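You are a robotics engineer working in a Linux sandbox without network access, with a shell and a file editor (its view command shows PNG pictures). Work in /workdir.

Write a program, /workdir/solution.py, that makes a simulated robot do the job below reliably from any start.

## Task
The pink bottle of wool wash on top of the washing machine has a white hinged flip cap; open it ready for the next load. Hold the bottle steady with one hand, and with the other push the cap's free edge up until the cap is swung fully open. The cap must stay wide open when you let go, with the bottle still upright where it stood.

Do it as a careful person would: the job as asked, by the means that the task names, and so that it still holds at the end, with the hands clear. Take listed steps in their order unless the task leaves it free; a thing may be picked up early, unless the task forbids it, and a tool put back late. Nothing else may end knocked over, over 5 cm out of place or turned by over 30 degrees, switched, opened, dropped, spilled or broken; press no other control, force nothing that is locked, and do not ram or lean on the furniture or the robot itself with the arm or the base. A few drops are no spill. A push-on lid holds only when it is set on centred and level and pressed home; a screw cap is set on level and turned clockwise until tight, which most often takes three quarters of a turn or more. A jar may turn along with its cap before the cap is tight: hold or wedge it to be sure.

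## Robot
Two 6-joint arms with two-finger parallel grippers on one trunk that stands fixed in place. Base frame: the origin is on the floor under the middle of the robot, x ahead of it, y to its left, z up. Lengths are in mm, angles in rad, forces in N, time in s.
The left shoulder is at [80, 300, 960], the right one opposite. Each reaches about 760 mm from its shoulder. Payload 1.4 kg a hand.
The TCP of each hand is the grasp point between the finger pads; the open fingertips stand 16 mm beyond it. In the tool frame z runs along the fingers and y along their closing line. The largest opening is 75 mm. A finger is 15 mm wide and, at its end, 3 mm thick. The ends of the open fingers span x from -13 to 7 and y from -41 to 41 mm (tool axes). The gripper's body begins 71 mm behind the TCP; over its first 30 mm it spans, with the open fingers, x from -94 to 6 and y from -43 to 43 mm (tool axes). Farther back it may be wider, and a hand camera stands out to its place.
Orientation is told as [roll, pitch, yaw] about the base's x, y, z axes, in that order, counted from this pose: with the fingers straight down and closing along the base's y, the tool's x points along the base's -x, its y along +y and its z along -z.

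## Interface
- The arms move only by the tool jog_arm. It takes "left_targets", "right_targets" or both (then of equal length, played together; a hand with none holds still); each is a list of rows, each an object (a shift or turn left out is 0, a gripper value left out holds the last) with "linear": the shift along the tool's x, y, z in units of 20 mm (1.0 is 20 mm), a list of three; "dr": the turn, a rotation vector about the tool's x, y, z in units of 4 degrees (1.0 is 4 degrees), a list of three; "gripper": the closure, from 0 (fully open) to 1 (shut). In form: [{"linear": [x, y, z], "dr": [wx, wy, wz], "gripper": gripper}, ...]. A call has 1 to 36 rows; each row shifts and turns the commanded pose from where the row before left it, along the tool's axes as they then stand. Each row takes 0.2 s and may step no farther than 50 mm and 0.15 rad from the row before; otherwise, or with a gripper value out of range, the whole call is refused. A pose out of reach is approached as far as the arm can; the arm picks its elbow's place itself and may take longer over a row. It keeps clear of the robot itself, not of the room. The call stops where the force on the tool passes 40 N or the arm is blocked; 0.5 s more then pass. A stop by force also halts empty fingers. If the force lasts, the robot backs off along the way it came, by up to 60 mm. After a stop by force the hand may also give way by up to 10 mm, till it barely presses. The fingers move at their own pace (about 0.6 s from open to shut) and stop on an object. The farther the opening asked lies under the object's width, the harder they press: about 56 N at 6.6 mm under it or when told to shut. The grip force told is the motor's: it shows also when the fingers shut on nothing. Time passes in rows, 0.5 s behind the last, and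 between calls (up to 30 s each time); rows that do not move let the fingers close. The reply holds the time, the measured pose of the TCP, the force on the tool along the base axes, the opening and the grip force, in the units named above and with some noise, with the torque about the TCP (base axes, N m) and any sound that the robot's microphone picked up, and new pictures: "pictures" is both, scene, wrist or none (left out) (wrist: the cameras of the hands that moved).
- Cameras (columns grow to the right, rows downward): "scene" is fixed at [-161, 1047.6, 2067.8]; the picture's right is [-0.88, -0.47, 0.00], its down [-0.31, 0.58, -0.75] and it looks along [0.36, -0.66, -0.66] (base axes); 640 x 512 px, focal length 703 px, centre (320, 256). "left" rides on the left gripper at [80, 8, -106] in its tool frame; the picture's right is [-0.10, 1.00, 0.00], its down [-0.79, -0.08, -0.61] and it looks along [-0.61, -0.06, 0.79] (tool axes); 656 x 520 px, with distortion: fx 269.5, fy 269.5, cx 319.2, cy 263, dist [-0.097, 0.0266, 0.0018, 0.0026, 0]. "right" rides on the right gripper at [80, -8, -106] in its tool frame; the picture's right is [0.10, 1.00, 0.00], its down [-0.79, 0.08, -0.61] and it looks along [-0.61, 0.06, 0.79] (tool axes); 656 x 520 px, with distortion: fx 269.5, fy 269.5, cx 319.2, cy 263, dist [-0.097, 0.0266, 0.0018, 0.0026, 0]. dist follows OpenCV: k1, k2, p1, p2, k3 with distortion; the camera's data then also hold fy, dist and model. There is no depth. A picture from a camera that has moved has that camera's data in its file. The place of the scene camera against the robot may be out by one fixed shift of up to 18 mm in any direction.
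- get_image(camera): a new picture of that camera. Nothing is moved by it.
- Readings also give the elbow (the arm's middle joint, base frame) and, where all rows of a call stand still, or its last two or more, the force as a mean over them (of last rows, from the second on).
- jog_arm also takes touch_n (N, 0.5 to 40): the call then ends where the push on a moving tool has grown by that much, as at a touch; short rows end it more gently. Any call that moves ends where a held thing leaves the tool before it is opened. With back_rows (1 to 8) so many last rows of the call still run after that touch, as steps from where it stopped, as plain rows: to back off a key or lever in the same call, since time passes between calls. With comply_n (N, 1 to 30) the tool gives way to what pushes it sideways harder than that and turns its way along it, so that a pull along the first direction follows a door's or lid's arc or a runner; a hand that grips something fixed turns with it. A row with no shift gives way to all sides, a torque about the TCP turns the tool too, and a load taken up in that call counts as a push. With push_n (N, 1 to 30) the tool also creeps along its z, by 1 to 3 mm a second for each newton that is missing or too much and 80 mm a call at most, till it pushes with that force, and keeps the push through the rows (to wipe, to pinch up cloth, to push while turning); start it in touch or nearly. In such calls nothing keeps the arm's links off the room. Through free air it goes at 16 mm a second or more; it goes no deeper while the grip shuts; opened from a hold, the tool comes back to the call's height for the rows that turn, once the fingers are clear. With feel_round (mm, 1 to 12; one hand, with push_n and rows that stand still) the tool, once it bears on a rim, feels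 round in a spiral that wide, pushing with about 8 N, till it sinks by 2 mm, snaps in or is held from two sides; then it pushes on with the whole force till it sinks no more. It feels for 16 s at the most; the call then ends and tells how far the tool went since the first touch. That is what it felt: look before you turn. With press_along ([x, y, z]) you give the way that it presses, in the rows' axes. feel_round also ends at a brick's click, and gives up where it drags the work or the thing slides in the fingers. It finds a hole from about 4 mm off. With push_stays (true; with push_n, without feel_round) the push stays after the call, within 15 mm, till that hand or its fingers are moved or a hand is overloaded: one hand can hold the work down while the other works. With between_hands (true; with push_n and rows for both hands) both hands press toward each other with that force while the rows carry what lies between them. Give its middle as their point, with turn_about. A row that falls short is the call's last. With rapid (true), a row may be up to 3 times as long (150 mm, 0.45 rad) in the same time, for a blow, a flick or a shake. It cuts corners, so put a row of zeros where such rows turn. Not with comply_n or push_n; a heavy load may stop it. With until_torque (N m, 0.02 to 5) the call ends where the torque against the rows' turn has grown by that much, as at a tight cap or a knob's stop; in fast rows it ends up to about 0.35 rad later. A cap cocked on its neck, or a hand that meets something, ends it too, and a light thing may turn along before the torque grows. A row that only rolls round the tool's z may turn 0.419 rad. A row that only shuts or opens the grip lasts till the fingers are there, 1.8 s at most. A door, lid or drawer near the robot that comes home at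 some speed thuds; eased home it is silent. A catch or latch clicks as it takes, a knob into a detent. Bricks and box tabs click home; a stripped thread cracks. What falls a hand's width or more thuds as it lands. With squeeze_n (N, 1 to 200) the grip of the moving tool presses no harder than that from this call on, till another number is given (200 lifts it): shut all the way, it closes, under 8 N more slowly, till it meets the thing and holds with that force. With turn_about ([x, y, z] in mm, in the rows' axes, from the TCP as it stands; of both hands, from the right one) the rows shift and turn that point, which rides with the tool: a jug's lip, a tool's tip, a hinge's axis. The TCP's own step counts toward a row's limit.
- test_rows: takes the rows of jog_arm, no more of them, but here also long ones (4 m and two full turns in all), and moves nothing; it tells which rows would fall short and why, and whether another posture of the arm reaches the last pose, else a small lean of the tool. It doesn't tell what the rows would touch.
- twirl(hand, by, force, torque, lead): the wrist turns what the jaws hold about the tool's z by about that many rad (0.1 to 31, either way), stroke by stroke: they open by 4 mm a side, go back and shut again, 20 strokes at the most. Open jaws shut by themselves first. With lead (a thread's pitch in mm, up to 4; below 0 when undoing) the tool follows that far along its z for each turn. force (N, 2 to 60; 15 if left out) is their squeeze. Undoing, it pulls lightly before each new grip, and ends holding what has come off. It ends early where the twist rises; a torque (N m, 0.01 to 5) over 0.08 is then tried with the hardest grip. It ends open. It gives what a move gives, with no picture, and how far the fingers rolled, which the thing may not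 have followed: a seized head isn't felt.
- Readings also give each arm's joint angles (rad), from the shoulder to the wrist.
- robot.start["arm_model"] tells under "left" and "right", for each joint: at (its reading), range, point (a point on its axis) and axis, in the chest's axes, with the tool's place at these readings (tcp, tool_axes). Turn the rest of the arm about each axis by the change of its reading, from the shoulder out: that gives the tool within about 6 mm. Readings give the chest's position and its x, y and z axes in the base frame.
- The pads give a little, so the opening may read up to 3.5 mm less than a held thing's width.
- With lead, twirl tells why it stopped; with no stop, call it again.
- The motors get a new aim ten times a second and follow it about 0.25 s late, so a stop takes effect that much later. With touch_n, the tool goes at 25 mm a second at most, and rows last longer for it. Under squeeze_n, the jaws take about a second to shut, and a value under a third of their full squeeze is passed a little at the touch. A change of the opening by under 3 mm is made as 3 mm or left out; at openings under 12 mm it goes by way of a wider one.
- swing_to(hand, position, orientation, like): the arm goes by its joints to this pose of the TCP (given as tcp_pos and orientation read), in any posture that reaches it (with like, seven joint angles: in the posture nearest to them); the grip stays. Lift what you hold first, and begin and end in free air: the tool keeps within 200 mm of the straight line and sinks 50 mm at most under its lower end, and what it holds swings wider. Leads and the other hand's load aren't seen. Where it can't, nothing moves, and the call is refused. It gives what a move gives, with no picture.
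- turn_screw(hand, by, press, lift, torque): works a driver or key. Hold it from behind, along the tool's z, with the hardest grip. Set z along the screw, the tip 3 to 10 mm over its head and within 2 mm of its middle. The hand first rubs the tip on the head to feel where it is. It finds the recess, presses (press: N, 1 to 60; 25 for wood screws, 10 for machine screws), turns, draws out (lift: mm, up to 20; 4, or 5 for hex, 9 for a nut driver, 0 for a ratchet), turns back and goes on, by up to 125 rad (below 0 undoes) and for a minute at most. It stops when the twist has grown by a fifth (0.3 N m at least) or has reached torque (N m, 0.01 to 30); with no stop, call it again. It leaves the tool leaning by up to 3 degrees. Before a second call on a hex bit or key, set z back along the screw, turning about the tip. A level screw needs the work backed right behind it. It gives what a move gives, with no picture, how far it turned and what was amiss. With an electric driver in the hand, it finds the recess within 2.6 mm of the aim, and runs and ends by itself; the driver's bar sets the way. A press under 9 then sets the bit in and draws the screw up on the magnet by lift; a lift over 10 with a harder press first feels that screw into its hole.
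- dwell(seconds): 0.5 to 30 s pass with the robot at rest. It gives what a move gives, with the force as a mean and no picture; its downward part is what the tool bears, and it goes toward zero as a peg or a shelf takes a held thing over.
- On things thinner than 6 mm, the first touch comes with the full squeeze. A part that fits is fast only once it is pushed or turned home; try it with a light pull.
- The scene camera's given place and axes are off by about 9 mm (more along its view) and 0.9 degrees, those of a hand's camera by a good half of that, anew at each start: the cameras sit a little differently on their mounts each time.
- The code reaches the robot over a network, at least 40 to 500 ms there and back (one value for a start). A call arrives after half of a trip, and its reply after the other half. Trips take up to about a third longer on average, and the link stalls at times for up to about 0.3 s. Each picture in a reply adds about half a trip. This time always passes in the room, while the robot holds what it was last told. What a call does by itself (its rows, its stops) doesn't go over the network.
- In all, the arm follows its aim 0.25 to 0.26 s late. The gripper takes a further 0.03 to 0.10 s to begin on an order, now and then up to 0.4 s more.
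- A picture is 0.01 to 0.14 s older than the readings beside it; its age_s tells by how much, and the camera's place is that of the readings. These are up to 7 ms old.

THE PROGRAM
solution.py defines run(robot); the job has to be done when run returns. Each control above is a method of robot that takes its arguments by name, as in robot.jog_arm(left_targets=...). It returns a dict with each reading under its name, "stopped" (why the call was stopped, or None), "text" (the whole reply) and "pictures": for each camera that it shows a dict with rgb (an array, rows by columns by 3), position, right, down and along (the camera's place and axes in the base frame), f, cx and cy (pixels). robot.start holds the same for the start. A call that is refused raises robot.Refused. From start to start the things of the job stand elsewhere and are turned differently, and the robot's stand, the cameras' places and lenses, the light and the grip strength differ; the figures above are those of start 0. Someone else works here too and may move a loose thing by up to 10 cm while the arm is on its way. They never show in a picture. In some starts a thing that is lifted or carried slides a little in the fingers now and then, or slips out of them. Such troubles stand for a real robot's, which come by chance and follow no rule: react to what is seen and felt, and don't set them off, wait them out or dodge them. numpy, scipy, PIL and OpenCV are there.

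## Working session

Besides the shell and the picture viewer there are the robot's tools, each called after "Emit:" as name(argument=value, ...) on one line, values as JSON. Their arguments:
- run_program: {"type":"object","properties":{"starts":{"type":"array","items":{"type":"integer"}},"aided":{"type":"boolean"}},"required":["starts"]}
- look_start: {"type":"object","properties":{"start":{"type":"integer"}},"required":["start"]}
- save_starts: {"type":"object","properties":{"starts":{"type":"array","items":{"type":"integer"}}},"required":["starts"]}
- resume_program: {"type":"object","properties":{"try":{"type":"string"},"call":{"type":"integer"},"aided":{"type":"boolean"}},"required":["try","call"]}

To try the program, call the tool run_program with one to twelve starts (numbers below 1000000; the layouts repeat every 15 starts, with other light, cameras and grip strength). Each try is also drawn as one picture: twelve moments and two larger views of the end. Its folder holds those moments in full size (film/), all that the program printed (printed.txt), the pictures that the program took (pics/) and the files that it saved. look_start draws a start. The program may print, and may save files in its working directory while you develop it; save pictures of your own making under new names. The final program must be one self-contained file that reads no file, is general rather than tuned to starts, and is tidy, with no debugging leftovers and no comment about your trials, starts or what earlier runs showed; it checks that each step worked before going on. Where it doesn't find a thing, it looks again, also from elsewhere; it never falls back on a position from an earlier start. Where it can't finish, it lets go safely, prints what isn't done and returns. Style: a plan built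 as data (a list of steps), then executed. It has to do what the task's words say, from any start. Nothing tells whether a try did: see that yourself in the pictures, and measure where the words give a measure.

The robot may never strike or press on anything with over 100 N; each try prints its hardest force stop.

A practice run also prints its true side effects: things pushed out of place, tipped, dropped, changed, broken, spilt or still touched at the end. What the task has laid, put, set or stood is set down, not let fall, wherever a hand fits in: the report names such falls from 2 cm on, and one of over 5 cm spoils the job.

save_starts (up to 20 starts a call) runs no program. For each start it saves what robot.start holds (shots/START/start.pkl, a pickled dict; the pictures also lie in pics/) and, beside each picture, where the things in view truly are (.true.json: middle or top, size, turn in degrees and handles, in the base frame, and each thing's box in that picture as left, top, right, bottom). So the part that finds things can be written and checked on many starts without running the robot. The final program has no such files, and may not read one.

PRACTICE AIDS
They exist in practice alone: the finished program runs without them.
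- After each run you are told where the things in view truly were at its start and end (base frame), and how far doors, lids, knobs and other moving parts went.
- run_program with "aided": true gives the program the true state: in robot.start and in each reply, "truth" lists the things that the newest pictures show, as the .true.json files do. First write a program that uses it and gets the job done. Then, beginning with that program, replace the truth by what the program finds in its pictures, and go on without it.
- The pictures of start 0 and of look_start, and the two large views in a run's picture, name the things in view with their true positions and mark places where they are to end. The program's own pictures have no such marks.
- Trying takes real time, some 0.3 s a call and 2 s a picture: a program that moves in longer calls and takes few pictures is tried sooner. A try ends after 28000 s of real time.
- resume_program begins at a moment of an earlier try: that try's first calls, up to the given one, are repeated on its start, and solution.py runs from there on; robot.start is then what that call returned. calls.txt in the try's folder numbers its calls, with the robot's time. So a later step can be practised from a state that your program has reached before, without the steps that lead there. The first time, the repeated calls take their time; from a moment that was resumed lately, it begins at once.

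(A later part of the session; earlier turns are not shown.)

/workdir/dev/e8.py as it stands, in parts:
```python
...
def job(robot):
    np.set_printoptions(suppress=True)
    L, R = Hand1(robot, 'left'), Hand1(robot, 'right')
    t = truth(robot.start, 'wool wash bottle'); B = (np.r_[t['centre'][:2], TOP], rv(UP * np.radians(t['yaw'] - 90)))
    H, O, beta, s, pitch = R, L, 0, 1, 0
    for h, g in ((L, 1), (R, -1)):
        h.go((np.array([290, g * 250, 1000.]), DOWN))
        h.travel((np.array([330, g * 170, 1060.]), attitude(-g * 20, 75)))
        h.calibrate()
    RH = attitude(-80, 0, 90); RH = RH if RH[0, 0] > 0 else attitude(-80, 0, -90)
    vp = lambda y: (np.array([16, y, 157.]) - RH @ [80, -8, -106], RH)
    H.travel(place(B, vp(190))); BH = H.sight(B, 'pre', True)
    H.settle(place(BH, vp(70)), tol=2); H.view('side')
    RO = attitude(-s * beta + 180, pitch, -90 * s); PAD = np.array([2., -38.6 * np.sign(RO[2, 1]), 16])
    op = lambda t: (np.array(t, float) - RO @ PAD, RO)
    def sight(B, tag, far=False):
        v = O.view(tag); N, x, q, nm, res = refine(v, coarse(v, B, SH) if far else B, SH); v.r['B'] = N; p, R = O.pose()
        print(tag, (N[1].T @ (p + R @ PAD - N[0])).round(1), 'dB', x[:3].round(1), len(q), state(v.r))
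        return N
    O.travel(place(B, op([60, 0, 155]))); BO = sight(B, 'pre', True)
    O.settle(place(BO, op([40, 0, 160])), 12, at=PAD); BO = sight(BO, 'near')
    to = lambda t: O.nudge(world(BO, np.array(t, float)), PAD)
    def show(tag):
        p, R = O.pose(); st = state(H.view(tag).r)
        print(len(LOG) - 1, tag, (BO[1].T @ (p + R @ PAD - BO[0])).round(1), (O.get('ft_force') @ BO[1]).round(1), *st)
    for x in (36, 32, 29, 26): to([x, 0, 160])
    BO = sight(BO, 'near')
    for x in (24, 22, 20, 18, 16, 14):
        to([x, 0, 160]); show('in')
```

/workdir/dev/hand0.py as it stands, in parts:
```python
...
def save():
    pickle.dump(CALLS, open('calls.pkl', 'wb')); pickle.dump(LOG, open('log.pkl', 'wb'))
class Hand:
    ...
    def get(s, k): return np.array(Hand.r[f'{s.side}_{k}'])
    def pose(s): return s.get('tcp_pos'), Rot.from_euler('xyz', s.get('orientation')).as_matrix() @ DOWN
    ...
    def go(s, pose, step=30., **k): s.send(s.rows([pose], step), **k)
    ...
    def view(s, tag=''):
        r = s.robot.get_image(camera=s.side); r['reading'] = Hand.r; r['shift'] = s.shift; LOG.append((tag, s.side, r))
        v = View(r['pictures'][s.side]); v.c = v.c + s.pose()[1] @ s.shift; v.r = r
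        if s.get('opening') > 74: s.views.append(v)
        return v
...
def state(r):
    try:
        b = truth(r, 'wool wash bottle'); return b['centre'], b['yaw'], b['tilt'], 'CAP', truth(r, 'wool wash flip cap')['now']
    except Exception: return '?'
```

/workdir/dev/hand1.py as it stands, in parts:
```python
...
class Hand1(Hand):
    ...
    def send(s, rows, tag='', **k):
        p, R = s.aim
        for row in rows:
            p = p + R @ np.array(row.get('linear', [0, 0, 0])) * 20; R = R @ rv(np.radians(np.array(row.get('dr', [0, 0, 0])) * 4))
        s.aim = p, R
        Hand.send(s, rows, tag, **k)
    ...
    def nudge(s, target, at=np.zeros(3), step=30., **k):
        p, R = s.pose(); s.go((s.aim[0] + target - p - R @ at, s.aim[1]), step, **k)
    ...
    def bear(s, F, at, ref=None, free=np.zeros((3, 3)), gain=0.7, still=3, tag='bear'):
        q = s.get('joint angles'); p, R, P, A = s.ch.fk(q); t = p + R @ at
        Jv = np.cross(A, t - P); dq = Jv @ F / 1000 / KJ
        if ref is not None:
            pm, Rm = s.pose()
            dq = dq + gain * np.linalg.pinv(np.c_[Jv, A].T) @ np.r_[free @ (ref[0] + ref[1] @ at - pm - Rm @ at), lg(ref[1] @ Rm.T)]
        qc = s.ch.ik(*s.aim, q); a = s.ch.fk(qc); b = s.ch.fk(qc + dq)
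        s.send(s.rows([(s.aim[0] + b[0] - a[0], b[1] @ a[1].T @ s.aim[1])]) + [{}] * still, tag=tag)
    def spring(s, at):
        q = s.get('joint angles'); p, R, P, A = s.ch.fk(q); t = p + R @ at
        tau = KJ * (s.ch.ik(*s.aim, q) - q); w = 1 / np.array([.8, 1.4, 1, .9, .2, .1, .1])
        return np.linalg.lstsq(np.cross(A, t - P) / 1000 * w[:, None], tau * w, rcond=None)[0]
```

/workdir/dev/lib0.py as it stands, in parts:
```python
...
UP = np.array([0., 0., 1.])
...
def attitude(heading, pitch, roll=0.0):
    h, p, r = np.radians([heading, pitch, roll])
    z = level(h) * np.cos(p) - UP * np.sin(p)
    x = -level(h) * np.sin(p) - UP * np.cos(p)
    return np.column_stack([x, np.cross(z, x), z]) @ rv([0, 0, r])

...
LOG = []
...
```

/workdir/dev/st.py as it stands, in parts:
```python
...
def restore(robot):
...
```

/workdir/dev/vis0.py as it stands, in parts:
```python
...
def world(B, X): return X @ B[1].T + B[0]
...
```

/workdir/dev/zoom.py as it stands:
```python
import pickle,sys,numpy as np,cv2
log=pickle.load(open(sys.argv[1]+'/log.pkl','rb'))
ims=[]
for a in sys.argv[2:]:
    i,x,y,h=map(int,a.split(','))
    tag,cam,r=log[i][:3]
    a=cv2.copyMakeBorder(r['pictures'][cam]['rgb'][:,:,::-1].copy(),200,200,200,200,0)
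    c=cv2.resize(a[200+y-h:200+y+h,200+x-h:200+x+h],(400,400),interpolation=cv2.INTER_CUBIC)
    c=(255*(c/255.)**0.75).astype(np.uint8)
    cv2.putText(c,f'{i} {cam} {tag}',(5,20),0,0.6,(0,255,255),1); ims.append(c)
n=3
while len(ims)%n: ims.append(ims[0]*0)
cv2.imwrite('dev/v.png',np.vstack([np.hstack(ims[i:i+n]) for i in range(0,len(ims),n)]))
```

View /workdir/runs/012_start9/film.png

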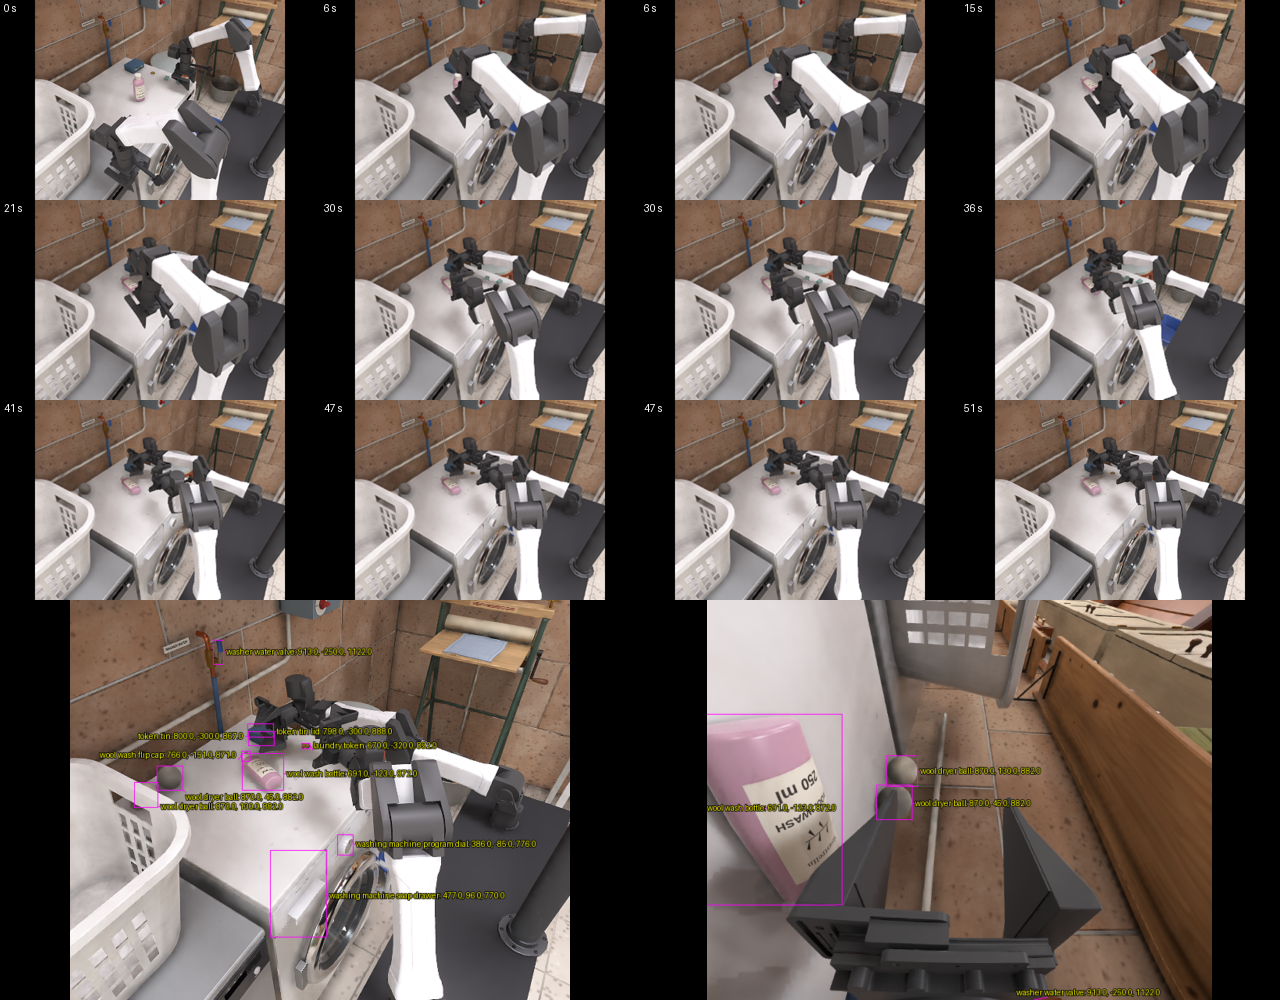

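```bash
cd /workdir && python - <<'EOF'
import pickle
C=pickle.load(open('/workdir/runs/012_start9/calls.pkl','rb'))
for c in C[4:8]:
    print(c[0],len(c[2]),c[4]['right_joint angles'],c[4]['right_tcp_pos'],[l for l in c[4]['text'].split('\n') if not l.startswith(('left','right_','chest','clock'))], [k for k in c[4] if not k.startswith(('left','right_'))])
EOF
```

```text
right 30 [-0.049, 0.897, 0.0, 1.344, -0.66, 0.23, 1.56] [592.6, -154.0, 1018.6] ["right joints allow a turn about the tool's z of: [0.524, -3.665]"] ['stopped', 'text', 'clock', "right joints allow a turn about the tool's z of", 'chest position', 'chest axes', 'truth', 'pictures']
right 5 [0.002, 1.421, 0.0, 0.363, -0.106, 0.237, 1.559] [662.7, -127.1, 998.3] ['right hand out of reach, approached as far as the arm can: row 4 (row 4: the arm is stretched; short by 22.0 mm and 0.035 rad)', "right joints allow a turn about the tool's z of: [0.524, -3.665]"] ['stopped', 'text', 'clock', 'right hand out of reach, approached as far as the arm can', "right joints allow a turn about the tool's z of", 'chest position', 'chest axes', 'truth', 'pictures']
right 2 [0.003, 1.45, 0.0, 0.307, -0.082, 0.239, 1.557] [663.7, -125.5, 996.8] ['right hand out of reach, approached as far as the arm can: row 1 (row 1: the arm is stretched; short by 25.0 mm and 0.0 rad)', "right joints allow a turn about the tool's z of: [0.175, -3.665]"] ['stopped', 'text', 'clock', 'right hand out of reach, approached as far as the arm can', "right joints allow a turn about the tool's z of", 'chest position', 'chest axes', 'truth', 'pictures']
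right 2 [0.003, 1.45, 0.0, 0.307, -0.082, 0.239, 1.557] [663.7, -125.5, 996.9] ['right hand out of reach, approached as far as the arm can: row 1 (row 1: the arm is stretched; short by 24.0 mm and 0.0 rad)', "right joints allow a turn about the tool's z of: [0.175, -3.665]"] ['stopped', 'text', 'clock', 'right hand out of reach, approached as far as the arm can', "right joints allow a turn about the tool's z of", 'chest position', 'chest axes', 'truth', 'pictures']
```

```bash
cd /workdir && python - <<'EOF'
s=open('dev/e8.py').read()
s=s.replace("RH = attitude(-80, 0, 90); RH = RH if RH[0, 0] > 0 else attitude(-80, 0, -90)","RH = attitude(-90, 8, 0); H.send([{'gripper': 1.0}])").replace("np.array([16, y, 157.])","np.array([-12, y, 157.])")
open('dev/e8.py','w').write(s)
EOF
cat dev/lib0.py dev/plan0.py dev/vis0.py dev/hand0.py dev/hand1.py dev/e8.py > solution.py
```

```text
(no output)
```

Emit:
run_program(starts=[9], aided=true)

```text
start 9: the program ran to its end; ended at 41 s after 35 calls; force stops 0; side effects: wool wash cap is still touched; picture: runs/013_start9/film.png
truly, at the start (base frame, mm): wool wash bottle middle [585.0, -73.0, 927.0], turned -116.0 degrees; wool wash flip cap middle [585.0, -73.0, 1007.0], turned to -0.0 degrees (shut 0.0, open 130.0); detergent tablet middle [480.0, -320.0, 858.0], turned 80.0 degrees; washing machine start button middle [394.0, -345.0, 760.0], slid to -0.0 (shut 0.0, open 2.0); washing machine power button middle [394.0, -240.0, 760.0], slid to -0.0 (shut 0.0, open 2.0); tumble dryer start button middle [374.0, 295.0, 760.0], slid to -0.0 (shut 0.0, open 2.0); detergent tablet middle [560.0, -310.0, 858.0], turned 105.0 degrees; tumble dryer power button middle [374.0, 400.0, 760.0],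 slid to -0.0 (shut 0.0, open 2.0); washing machine program dial middle [386.0, -85.0, 776.0], turned to 0.0 degrees (shut 0.0, open 315.0); laundry token middle [670.0, -320.0, 852.0], turned 120.0 degrees; tumble dryer program dial middle [366.0, 555.0, 776.0], turned to 0.0 degrees (shut 0.0, open 315.0); washing machine soap drawer middle [477.0, 96.0, 770.0], slid to 0.0 (shut 0.0, open 200.0); token tin lid middle [798.0, -300.0, 888.0], turned to -0.0 degrees (shut 0.0, open 100.0); token tin middle [800.0, -300.0, 867.0], turned -95.0 degrees; laundry basket middle [630.0, 550.0, 985.0], turned -90.0 degrees
truly, at the end (base frame, mm): wool wash bottle middle [586.0, -74.0, 927.0], turned -116.0 degrees; wool wash flip cap middle [587.0, -74.0, 1008.0], turned to 0.0 degrees (shut 0.0, open 130.0); detergent tablet middle [560.0, -310.0, 858.0], turned 105.0 degrees; wool dryer ball middle [870.0, 45.0, 882.0], turned 90.0 degrees; washing machine soap drawer middle [477.0, 96.0, 770.0], slid to 0.0 (shut 0.0, open 200.0); detergent tablet middle [480.0, -320.0, 858.0], turned 80.0 degrees; wool dryer ball middle [870.0, 130.0, 882.0], turned 90.0 degrees; token tin lid middle [798.0, -300.0, 888.0], turned to -0.0 degrees (shut 0.0, open 100.0); washer water valve middle [913.0, -250.0, 1122.0], turned to 90.0 degrees (shut 0.0, open 90.0); token tin middle [800.0, -300.0, 867.0], turned -95.0 degrees; curd laundry soap middle [798.0, 59.0, 1447.0], turned -94.0 degrees
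truly, parts that move: wool wash flip cap turns from 0 (shut) to 130 (open) degrees: -0 at the start, -0 to -0 on the way, 0 at the end; washing machine start button slides from 0 (shut) to 2 (open) mm: -0 at the start, -0 to -0 on the way, -0 at the end; washing machine power button slides from 0 (shut) to 2 (open) mm: -0 at the start, -0 to -0 on the way, -0 at the end; tumble dryer start button slides from 0 (shut) to 2 (open) mm: -0 at the start, -0 to -0 on the way, -0 at the end; tumble dryer power button slides from 0 (shut) to 2 (open) mm: -0 at the start, -0 to -0 on the way, -0 at the end; washing machine program dial turns from 0 (shut) to 315 (open) degrees: 0 at the start, 0 to 0 on the way, 0 at the end; tumble dryer program dial turns from 0 (shut) to 315 (open) degrees: 0 at the start, 0 to 0 on the way, 0 at the end; washing machine soap drawer slides from 0 (shut) to 200 (open) mm: 0 at the start, 0 to 0 on the way, 0 at the end
shift left [ 5.4 -4.9 -1.2] [0.1]
shift right [7.8 1.3 5. ] [0.9]
14.7 right pre tip [ -8.3  55.6 213.5] dB [-1.7 -3.7  1.3] [-1.4  1.6 -1. ] 155 0.36 ([585.0, -73.0, 927.0], -116.0, 0, 'CAP', -0.0)
 settle right 2 [-0.8  0.9  0. ] [-0.1  0.6 -0.2]
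pre [ 64.2  -1.5 162.6] dB [-0.9  1.8  2. ] 322 ([585.0, -73.0, 927.0], -116.0, 0, 'CAP', -0.0)
 settle left 3 [-0.7 -0.2 -0.1] [-0.1  0.6 -0.1]
near [ 40.9   2.4 159.7] dB [2.4 2.4 0.1] 327 ([585.0, -73.0, 927.0], -116.0, 0, 'CAP', -0.0)
near [ 26.1  -1.9 159.7] dB [-0.3 -1.1  0.6] 341 ([585.0, -73.0, 927.0], -116.0, 0, 'CAP', -0.0)
7 in [ 24.   -0.8 161. ] [ 5.8 -0.6  0.5] [585.0, -73.0, 927.0] -116.0 0 CAP -0.0
8 in [ 21.4   0.6 159.5] [ 8.6 -1.8  0.7] [585.0, -73.0, 927.0] -116.0 0 CAP -0.0
9 in [ 20.4   0.  160.1] [4.8 0.7 0.6] [585.0, -73.0, 927.0] -116.0 0 CAP -0.0
10 in [ 18.3  -1.1 159.7] [ 4.9 -0.1  0.6] [585.0, -73.0, 927.0] -116.0 0 CAP -0.0
11 in [ 16.5   0.5 159.4] [ 7.5 -1.1 -0.5] [585.0, -73.0, 927.0] -116.0 0 CAP 0.0
12 in [ 14.4   1.  159.8] [12.  -1.3 -0.1] [586.0, -74.0, 927.0] -116.0 1 CAP 0.0
```

```bash
cd /workdir && python dev/zoom.py runs/013_start9 7,328,200,300 7,440,100,70 9,440,100,70 10,440,100,70 11,440,100,70 12,440,100,70; sed -n 18,36p runs/013_start9/calls.txt | tr '\n' ';'
```

```text
18 29.0 s get_image;19 30.1 s jog_arm;20 31.0 s jog_arm;21 31.9 s jog_arm;22 32.8 s jog_arm;23 33.0 s get_image;24 34.1 s jog_arm;25 34.2 s get_image;26 35.3 s jog_arm;27 35.5 s get_image;28 36.5 s jog_arm;29 36.7 s get_image;30 37.8 s jog_arm;31 38.0 s get_image;32 39.0 s jog_arm;33 39.2 s get_image;34 40.3 s jog_arm;35 40.5 s get_image;
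```

View /workdir/dev/v.png

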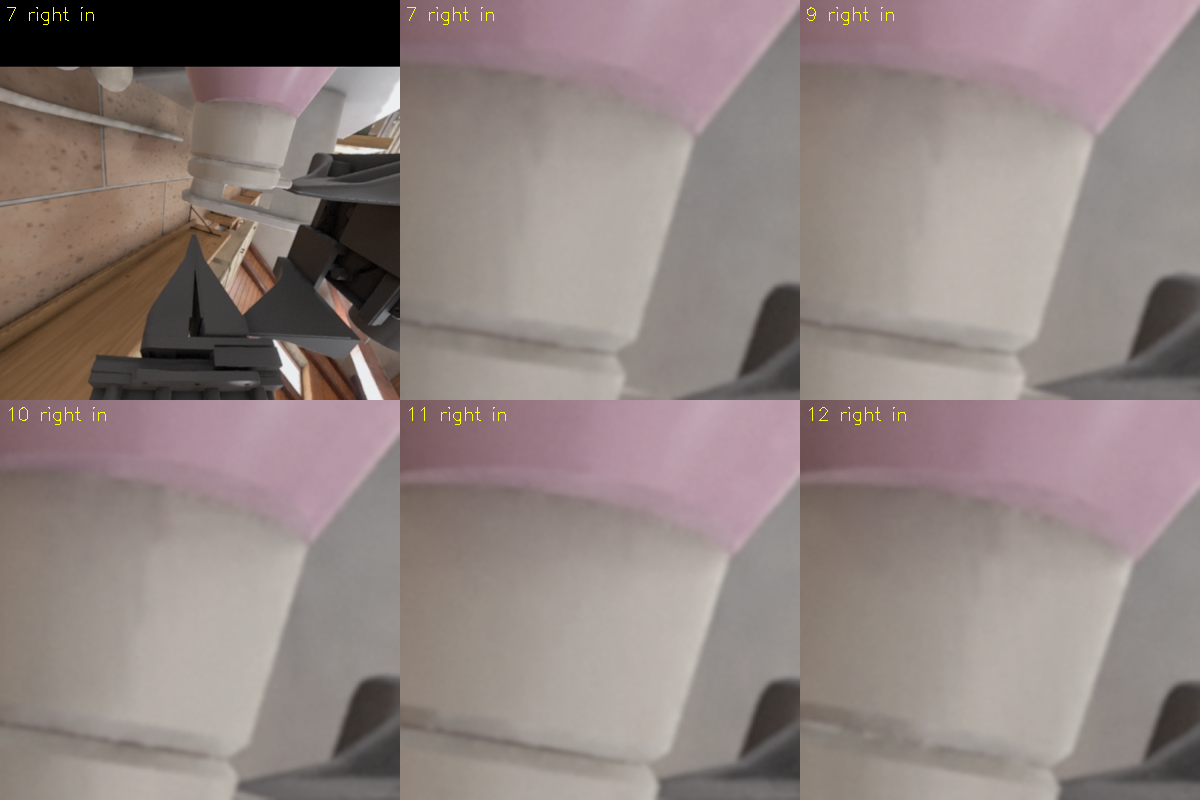

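```bash
cd /workdir && python dev/zoom.py runs/013_start9 3,390,150,110 7,460,160,40 8,460,160,40 9,460,160,40 10,460,160,40 11,460,160,40
```

```text
(no output)
```

View /workdir/dev/v.png

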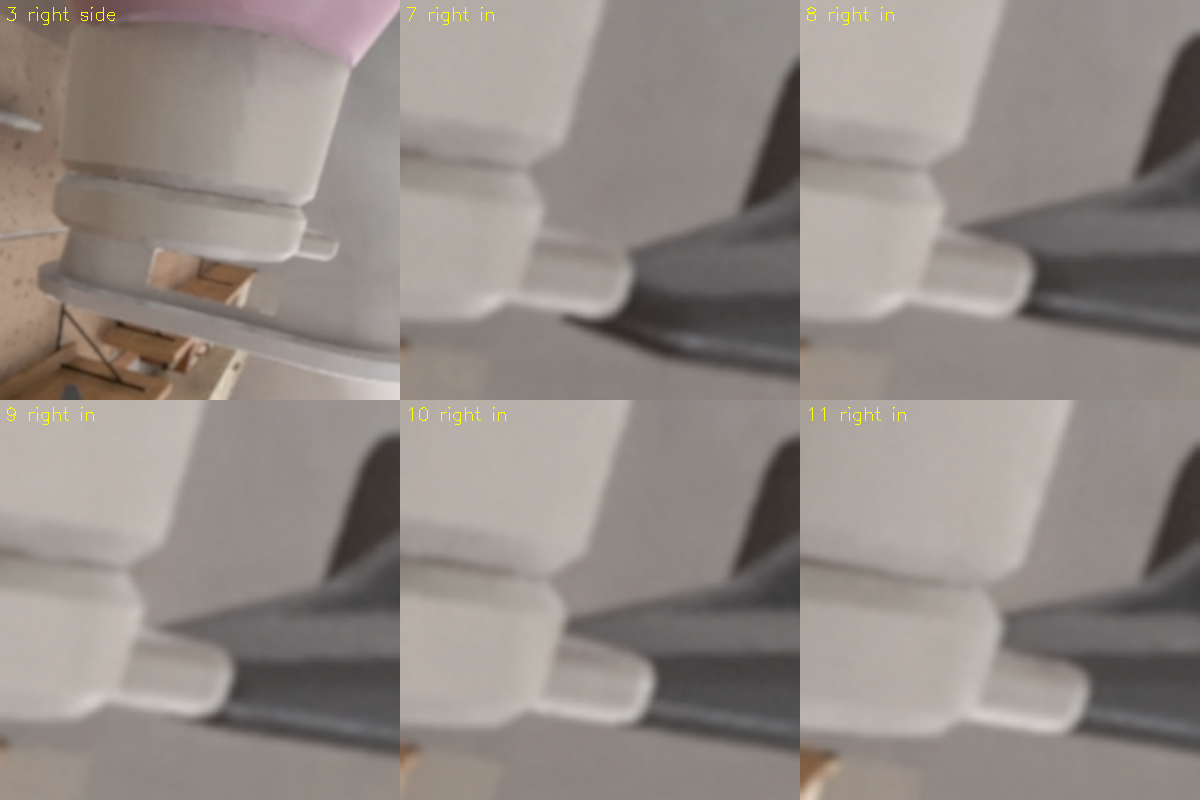

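```bash
cd /workdir && cat > dev/e9.py <<'EOF'
def run(robot):
    try: job(robot)
    finally: save()
def job(robot):
    np.set_printoptions(suppress=True)
    O, H = restore(robot); BO = O.B
    PAD = np.array([2., -38.6 * np.sign(O.pose()[1][2, 1]), 16])
    to = lambda t: O.nudge(world(BO, np.array(t, float)), PAD)
    def show(tag):
        p, R = O.pose(); st = state(H.view(tag).r)
        print(len(LOG) - 1, tag, (BO[1].T @ (p + R @ PAD - BO[0])).round(1), (O.get('ft_force') @ BO[1]).round(1), *st)
    for t in ([25, 0, 150], [24, 0, 150], [23, 0, 150], [22, 0, 150], [20, 0, 150]): to(t)
    for x in (18, 16.5, 15, 13.5, 12):
        to([x, 0, 150]); show('in')
    for z in (152, 153, 154, 155, 156, 157, 158, 159, 160, 161, 162, 163):
        to([12, 0, z]); show('up')
EOF
python dev/mkstate.py runs/013_start9 23 > dev/st.py; cat dev/lib0.py dev/plan0.py dev/vis0.py dev/hand0.py dev/hand1.py dev/st.py dev/e9.py > solution.py
```

```text
(no output)
```

Emit:
resume_program(try="013_start9", call=23, aided=true)

```text
start 9: the program ran to its end; ended at 59 s after 39 calls; force stops 0; side effects: wool wash cap is still touched; picture: runs/014_start9/film.png
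truly, at the start (base frame, mm): wool wash bottle middle [585.0, -73.0, 927.0], turned -116.0 degrees; wool wash flip cap middle [585.0, -73.0, 1007.0], turned to -0.0 degrees (shut 0.0, open 130.0); detergent tablet middle [480.0, -320.0, 858.0], turned 80.0 degrees; washing machine start button middle [394.0, -345.0, 760.0], slid to -0.0 (shut 0.0, open 2.0); washing machine power button middle [394.0, -240.0, 760.0], slid to -0.0 (shut 0.0, open 2.0); tumble dryer start button middle [374.0, 295.0, 760.0], slid to -0.0 (shut 0.0, open 2.0); detergent tablet middle [560.0, -310.0, 858.0], turned 105.0 degrees; tumble dryer power button middle [374.0, 400.0, 760.0], slid to -0.0 (shut 0.0, open 2.0); washing machine program dial middle [386.0, -85.0, 776.0], turned to 0.0 degrees (shut 0.0, open 315.0); laundry token middle [670.0, -320.0, 852.0], turned 120.0 degrees; tumble dryer program dial middle [366.0, 555.0, 776.0], turned to 0.0 degrees (shut 0.0, open 315.0); washing machine soap drawer middle [477.0, 96.0, 770.0], slid to 0.0 (shut 0.0, open 200.0); token tin lid middle [798.0, -300.0, 888.0], turned to -0.0 degrees (shut 0.0, open 100.0); token tin middle [800.0, -300.0, 867.0], turned -95.0 degrees; laundry basket middle [630.0, 550.0, 985.0], turned -90.0 degrees
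truly, at the end (base frame, mm): wool wash bottle middle [586.0, -74.0, 927.0], turned -116.0 degrees; wool wash flip cap middle [588.0, -75.0, 1008.0], turned to 0.0 degrees (shut 0.0, open 130.0); wool dryer ball middle [870.0, 45.0, 882.0], turned 90.0 degrees; detergent tablet middle [480.0, -320.0, 858.0], turned 80.0 degrees; washing machine soap drawer middle [477.0, 96.0, 770.0], slid to 0.0 (shut 0.0, open 200.0); laundry token middle [670.0, -320.0, 852.0], turned 120.0 degrees; washer water valve middle [913.0, -250.0, 1122.0], turned to 90.0 degrees (shut 0.0, open 90.0); wool dryer ball middle [870.0, 130.0, 882.0], turned 90.0 degrees; token tin lid middle [798.0, -300.0, 888.0], turned to -0.0 degrees (shut 0.0, open 100.0); token tin middle [800.0, -300.0, 867.0], turned -95.0 degrees; curd laundry soap middle [798.0, 59.0, 1447.0], turned -94.0 degrees
truly, parts that move: wool wash flip cap turns from 0 (shut) to 130 (open) degrees: -0 at the start, -0 to -0 on the way, 0 at the end; washing machine start button slides from 0 (shut) to 2 (open) mm: -0 at the start, -0 to -0 on the way, -0 at the end; washing machine power button slides from 0 (shut) to 2 (open) mm: -0 at the start, -0 to -0 on the way, -0 at the end; tumble dryer start button slides from 0 (shut) to 2 (open) mm: -0 at the start, -0 to -0 on the way, -0 at the end; tumble dryer power button slides from 0 (shut) to 2 (open) mm: -0 at the start, -0 to -0 on the way, -0 at the end; washing machine program dial turns from 0 (shut) to 315 (open) degrees: 0 at the start, 0 to 0 on the way, 0 at the end; tumble dryer program dial turns from 0 (shut) to 315 (open) degrees: 0 at the start, 0 to 0 on the way, 0 at the end; washing machine soap drawer slides from 0 (shut) to 200 (open) mm: 0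 at the start, 0 to 0 on the way, 0 at the end
0 in [ 18.9  -0.  150.3] [ 6.8 -0.1  0.3] [585.0, -73.0, 927.0] -116.0 0 CAP -0.0
1 in [ 17.3   0.1 150. ] [ 6.8 -0.8  0.6] [585.0, -73.0, 927.0] -116.0 0 CAP -0.0
2 in [ 14.9   0.2 150.1] [ 7.5 -0.7  0.2] [586.0, -73.0, 927.0] -116.0 1 CAP -0.0
3 in [ 13.2   0.6 150.5] [ 8.4 -0.3  0.2] [586.0, -74.0, 927.0] -116.0 1 CAP -0.0
4 in [ 12.3   1.  150.4] [8.2 0.  0.1] [587.0, -74.0, 927.0] -116.0 2 CAP -0.0
5 up [ 12.3   0.3 150.6] [ 7.6 -1.3  0.4] [587.0, -74.0, 927.0] -116.0 2 CAP -0.0
6 up [ 11.4   0.6 150.9] [ 6.7 -0.1 -0.9] [587.0, -75.0, 928.0] -116.0 2 CAP -0.0
7 up [ 11.4   0.5 151.1] [ 6.2 -0.5 -0.9] [587.0, -75.0, 928.0] -116.0 2 CAP -0.0
8 up [ 11.1   0.6 151.2] [ 4.8 -0.8 -3.3] [587.0, -75.0, 928.0] -116.0 2 CAP -0.0
9 up [ 12.    0.4 151.4] [ 3.   0.1 -3.9] [587.0, -74.0, 927.0] -116.0 2 CAP -0.0
10 up [ 12.9   0.1 151.6] [ 4.6 -0.4 -3.6] [586.0, -74.0, 927.0] -116.0 1 CAP -0.0
11 up [ 13.   -0.  152.3] [ 4.2 -0.  -4.6] [586.0, -74.0, 927.0] -116.0 1 CAP -0.0
12 up [ 12.8  -0.  153.5] [ 4.9 -0.1 -4. ] [586.0, -74.0, 927.0] -116.0 1 CAP -0.0
13 up [ 12.3   0.4 154.8] [ 5.8  0.6 -5.2] [587.0, -74.0, 927.0] -116.0 1 CAP -0.0
14 up [ 12.9  -0.1 155.8] [ 4.5 -0.1 -4.3] [586.0, -74.0, 927.0] -116.0 1 CAP -0.0
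15 up [ 12.2   0.  156.9] [ 6.5 -0.1 -5.2] [587.0, -74.0, 927.0] -116.0 1 CAP 0.0
16 up [ 12.5  -0.1 158. ] [ 5.8 -0.1 -5.6] [586.0, -74.0, 927.0] -116.0 1 CAP 0.0
```

```bash
cd /workdir && python dev/zoom.py runs/014_start9 0,470,135,50 1,470,135,50 3,470,135,50 13,470,135,50 15,470,135,50 16,470,135,50
```

```text
(no output)
```

View /workdir/dev/v.png

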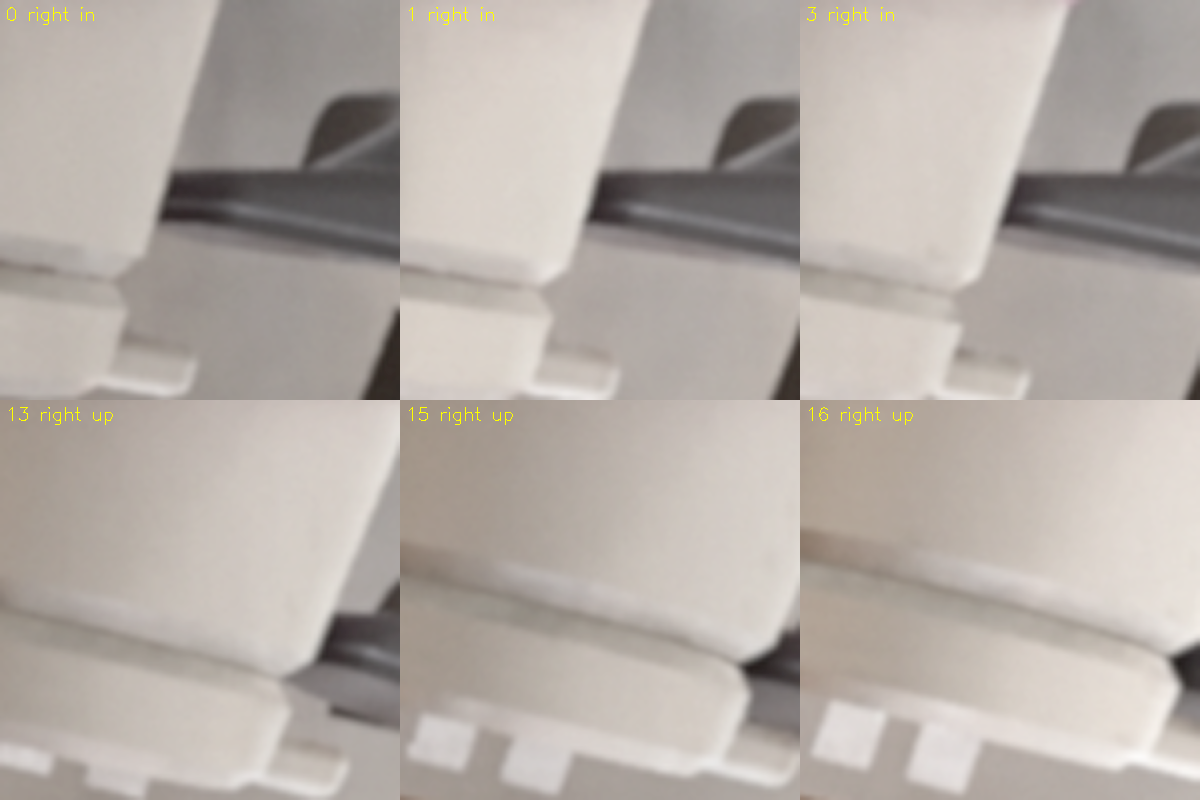

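```bash
cd /workdir && cat > dev/e10.py <<'EOF'
def run(robot):
    try: job(robot)
    finally: save()
def job(robot):
    np.set_printoptions(suppress=True)
    O, H = restore(robot); BO = O.B; href = H.pose(); X, Y = BO[1][:, 0], BO[1][:, 1]
    PAD = np.array([2., -38.6 * np.sign(O.pose()[1][2, 1]), 16])
    def show(tag, pic=True):
        p, R = O.pose(); st = state(O.view(tag).r) if pic else ''
        print(len(LOG) - 1, tag, (BO[1].T @ (p + R @ PAD - BO[0])).round(1), (O.get('ft_force') @ BO[1]).round(1), (O.spring(PAD) @ BO[1]).round(1), ((H.pose()[0] - href[0]) @ BO[1]).round(1), *st, [l for l in Hand.r['text'].split('\n') if 'sound' in l or 'click' in l] or '')
    to = lambda t: O.nudge(world(BO, np.array(t, float)), PAD)
    H.bear(-UP * 3, np.zeros(3))
    for i in range(6): to([22, 0, 159])
    for x in range(20, 0, -2):
        to([x, 0, 159]); show('in', x < 17)
        if (H.pose()[0] - href[0]) @ X < -1.0: break
    ref = O.pose()
    for i in range(4):
        H.bear(X * 1.5, np.zeros(3), still=0); O.bear(-X * 1.5, PAD, ref, np.eye(3) - np.outer(X, X), 0.5); show('press')
    ref = O.pose()
    O.go((O.aim[0] + UP * 10, O.aim[1])); show('take up')
    for i in range(14):
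        O.bear(1.0 * UP, PAD, ref, np.outer(Y, Y), 0.5); show('up')
        if O.pose()[0][2] > ref[0][2] + 15: break
        if i > 5 and i % 2: H.bear(-UP * 2, np.zeros(3))
EOF
python dev/mkstate.py runs/010_start9 36 > dev/st.py; cat dev/lib0.py dev/plan0.py dev/vis0.py dev/hand0.py dev/hand1.py dev/st.py dev/e10.py > solution.py
```

```text
(no output)
```

Emit:
resume_program(try="010_start9", call=36, aided=true)

```text
start 9: the program ran to its end; ended at 90 s after 48 calls; force stops 0; side effects: wool wash is still touched; picture: runs/015_start9/film.png
truly, at the start (base frame, mm): wool wash bottle middle [585.0, -73.0, 927.0], turned -116.0 degrees; wool wash flip cap middle [585.0, -73.0, 1007.0], turned to -0.0 degrees (shut 0.0, open 130.0); detergent tablet middle [480.0, -320.0, 858.0], turned 80.0 degrees; washing machine start button middle [394.0, -345.0, 760.0], slid to -0.0 (shut 0.0, open 2.0); washing machine power button middle [394.0, -240.0, 760.0], slid to -0.0 (shut 0.0, open 2.0); tumble dryer start button middle [374.0, 295.0, 760.0], slid to -0.0 (shut 0.0, open 2.0); detergent tablet middle [560.0, -310.0, 858.0], turned 105.0 degrees; tumble dryer power button middle [374.0, 400.0, 760.0], slid to -0.0 (shut 0.0, open 2.0); washing machine program dial middle [386.0, -85.0, 776.0], turned to 0.0 degrees (shut 0.0, open 315.0); laundry token middle [670.0, -320.0, 852.0], turned 120.0 degrees; tumble dryer program dial middle [366.0, 555.0, 776.0], turned to 0.0 degrees (shut 0.0, open 315.0); washing machine soap drawer middle [477.0, 96.0, 770.0], slid to 0.0 (shut 0.0, open 200.0); token tin lid middle [798.0, -300.0, 888.0], turned to -0.0 degrees (shut 0.0, open 100.0); token tin middle [800.0, -300.0, 867.0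], turned -95.0 degrees; laundry basket middle [630.0, 550.0, 985.0], turned -90.0 degrees
truly, at the end (base frame, mm): wool wash bottle middle [578.0, -60.0, 927.0], turned -114.0 degrees; wool wash flip cap middle [578.0, -60.0, 1007.0], turned to -0.0 degrees (shut 0.0, open 130.0); washing machine soap drawer middle [477.0, 96.0, 770.0], slid to 0.0 (shut 0.0, open 200.0); detergent tablet middle [560.0, -310.0, 858.0], turned 105.0 degrees; detergent tablet middle [480.0, -320.0, 858.0], turned 80.0 degrees; wool dryer ball middle [870.0, 45.0, 882.0], turned 90.0 degrees; token tin lid middle [798.0, -300.0, 888.0], turned to -0.0 degrees (shut 0.0, open 100.0); wool dryer ball middle [870.0, 130.0, 882.0], turned 90.0 degrees; curd laundry soap middle [798.0, 59.0, 1447.0], turned -94.0 degrees; washer water valve middle [913.0, -250.0, 1122.0], turned to 90.0 degrees (shut 0.0, open 90.0); curd laundry soap middle [798.0, 58.0, 1502.0], turned -93.0 degrees; tumble dryer start button middle [374.0, 295.0, 760.0], slid to -0.0 (shut 0.0, open 2.0); olive laundry soap middle [808.0, 177.0, 1447.0], turned -96.0 degrees
truly, parts that move: wool wash flip cap turns from 0 (shut) to 130 (open) degrees: -0 at the start, -0 to 0.1 on the way, -0 at the end; washing machine start button slides from 0 (shut) to 2 (open) mm: -0 at the start, -0 to -0 on the way, -0 at the end; washing machine power button slides from 0 (shut) to 2 (open) mm: -0 at the start, -0 to -0 on the way, -0 at the end; tumble dryer start button slides from 0 (shut) to 2 (open) mm: -0 at the start, -0 to -0 on the way, -0 at the end; tumble dryer power button slides from 0 (shut) to 2 (open) mm: -0 at the start, -0 to -0 on the way, -0 at the end; washing machine program dial turns from 0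 (shut) to 315 (open) degrees: 0 at the start, 0 to 0 on the way, 0 at the end; tumble dryer program dial turns from 0 (shut) to 315 (open) degrees: 0 at the start, 0 to 0 on the way, 0 at the end; washing machine soap drawer slides from 0 (shut) to 200 (open) mm: 0 at the start, 0 to 0 on the way, 0 at the end
-1 in [ 21.6  -0.1 159.6] [2.2 0.8 0.1] [ 0.5 -0.1  0.6] [-0.2  0.4 -1.1] 
-1 in [ 18.9   0.8 166.7] [4.3 0.1 0.4] [-0.3  0.4  0.2] [-0.2  0.4 -1.1] 
0 in [ 16.8   0.3 161.1] [ 6.  -0.1 -0.1] [-0.5  0.5  0.7] [-0.2  0.4 -1.1] [586.0, -73.0, 927.0] -116.0 0 CAP -0.0 
1 in [ 14.7  -0.1 158.2] [ 6.1 -0.9  1.6] [-0.8  0.6  0.7] [-0.3  0.3 -1.2] [586.0, -73.0, 927.0] -116.0 0 CAP 0.0 
2 in [ 13.4   0.5 158.3] [ 9.1 -0.5 -0.4] [-1.6  0.9  0.2] [-1.3  0.5 -1.2] [587.0, -74.0, 927.0] -117.0 0 CAP 0.0 
3 press [ 12.2  -0.6 158.3] [ 8.7 -0.6  0.3] [-3.9  1.   0.5] [-0.8 -0.  -1.1] [587.0, -74.0, 927.0] -117.0 0 CAP 0.0 
4 press [ 12.   -1.  158.3] [ 8.4 -0.4 -0. ] [-5.8  1.2  0.6] [-0.1 -0.3 -1.2] [587.0, -74.0, 927.0] -117.0 0 CAP 0.0 
5 press [ 11.9  -0.5 158.4] [ 7.6 -1.2  1.3] [-7.9  1.4  0.5] [ 0.2 -0.4 -1. ] [587.0, -74.0, 927.0] -117.0 0 CAP 0.0 
6 press [ 11.8  -0.9 158.5] [ 9.9 -0.6  1.5] [-9.   1.3  0.7] [ 0.9 -0.7 -1.4] [587.0, -74.0, 927.0] -117.0 0 CAP -0.0 
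7 take up [ 11.3  -0.7 159.3] [ 9.2 -0.4 -1.3] [-8.6  1.1 -0. ] [ 0.5 -0.7 -1.4] [588.0, -74.0, 927.0] -117.0 0 CAP -0.0 
8 up [ 10.6  -1.4 159.6] [10.3 -0.5 -1.8] [-8.6  1.1  1.6] [ 0.1 -0.8 -0.9] [588.0, -74.0, 927.0] -118.0 0 CAP 0.0 
9 up [ 10.4  -1.8 160.3] [ 2.8 -1.5 -2.6] [-8.6  1.2  2.9] [ 0.1 -0.8 -0.9] [588.0, -74.0, 927.0] -118.0 0 CAP 0.0 
10 up [ 10.5  -0.8 160.5] [ 6.4 -2.3 -2.4] [-8.1  1.   4.3] [ 0.1 -0.8 -0.9] [588.0, -74.0, 927.0] -118.0 0 CAP 0.1 
11 up [ 10.4  -1.  160.9] [ 7.  -0.5 -4.9] [-7.9  1.   5.5] [ 0.1 -0.8 -0.9] [588.0, -74.0, 927.0] -118.0 0 CAP 0.1 
12 up [ 10.4  -0.7 161.2] [ 5.6 -2.3 -5.5] [-7.9  1.   6.7] [ 0.1 -0.7 -0.9] [588.0, -74.0, 927.0] -118.0 0 CAP 0.1 
13 up [ 10.4  -0.6 161.6] [ 4.6 -1.7 -6.4] [-7.5  0.9  7.9] [ 0.1 -0.7 -0.9] [588.0, -74.0, 927.0] -118.0 1 CAP 0.1 
14 up [ 10.2  -0.7 162.2] [ 6.  -1.9 -6.6] [-7.2  0.9  9. ] [ 0.1 -0.7 -0.8] [588.0, -74.0, 927.0] -118.0 1 CAP 0.1 
15 up [ 10.2  -0.9 164. ] [ 6.1 -2.1 -6.9] [-7.6  1.1  9.8] [ 0.1 -0.7 -0.8] [588.0, -74.0, 927.0] -118.0 1 CAP 0.1 
16 up [  5.9  -3.6 260.5] [ 0.1 -0.5 -0.4] [-0.9  0.1  1. ] [14.4 -7.8 -1.9] [578.0, -60.0, 927.0] -114.0 0 CAP -0.0
```

```bash
cd /workdir && python dev/zoom.py runs/015_start9 0,398,240,30 1,398,240,30 6,398,240,30 10,398,240,30 14,398,240,30 15,398,240,30
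```

```text
(no output)
```

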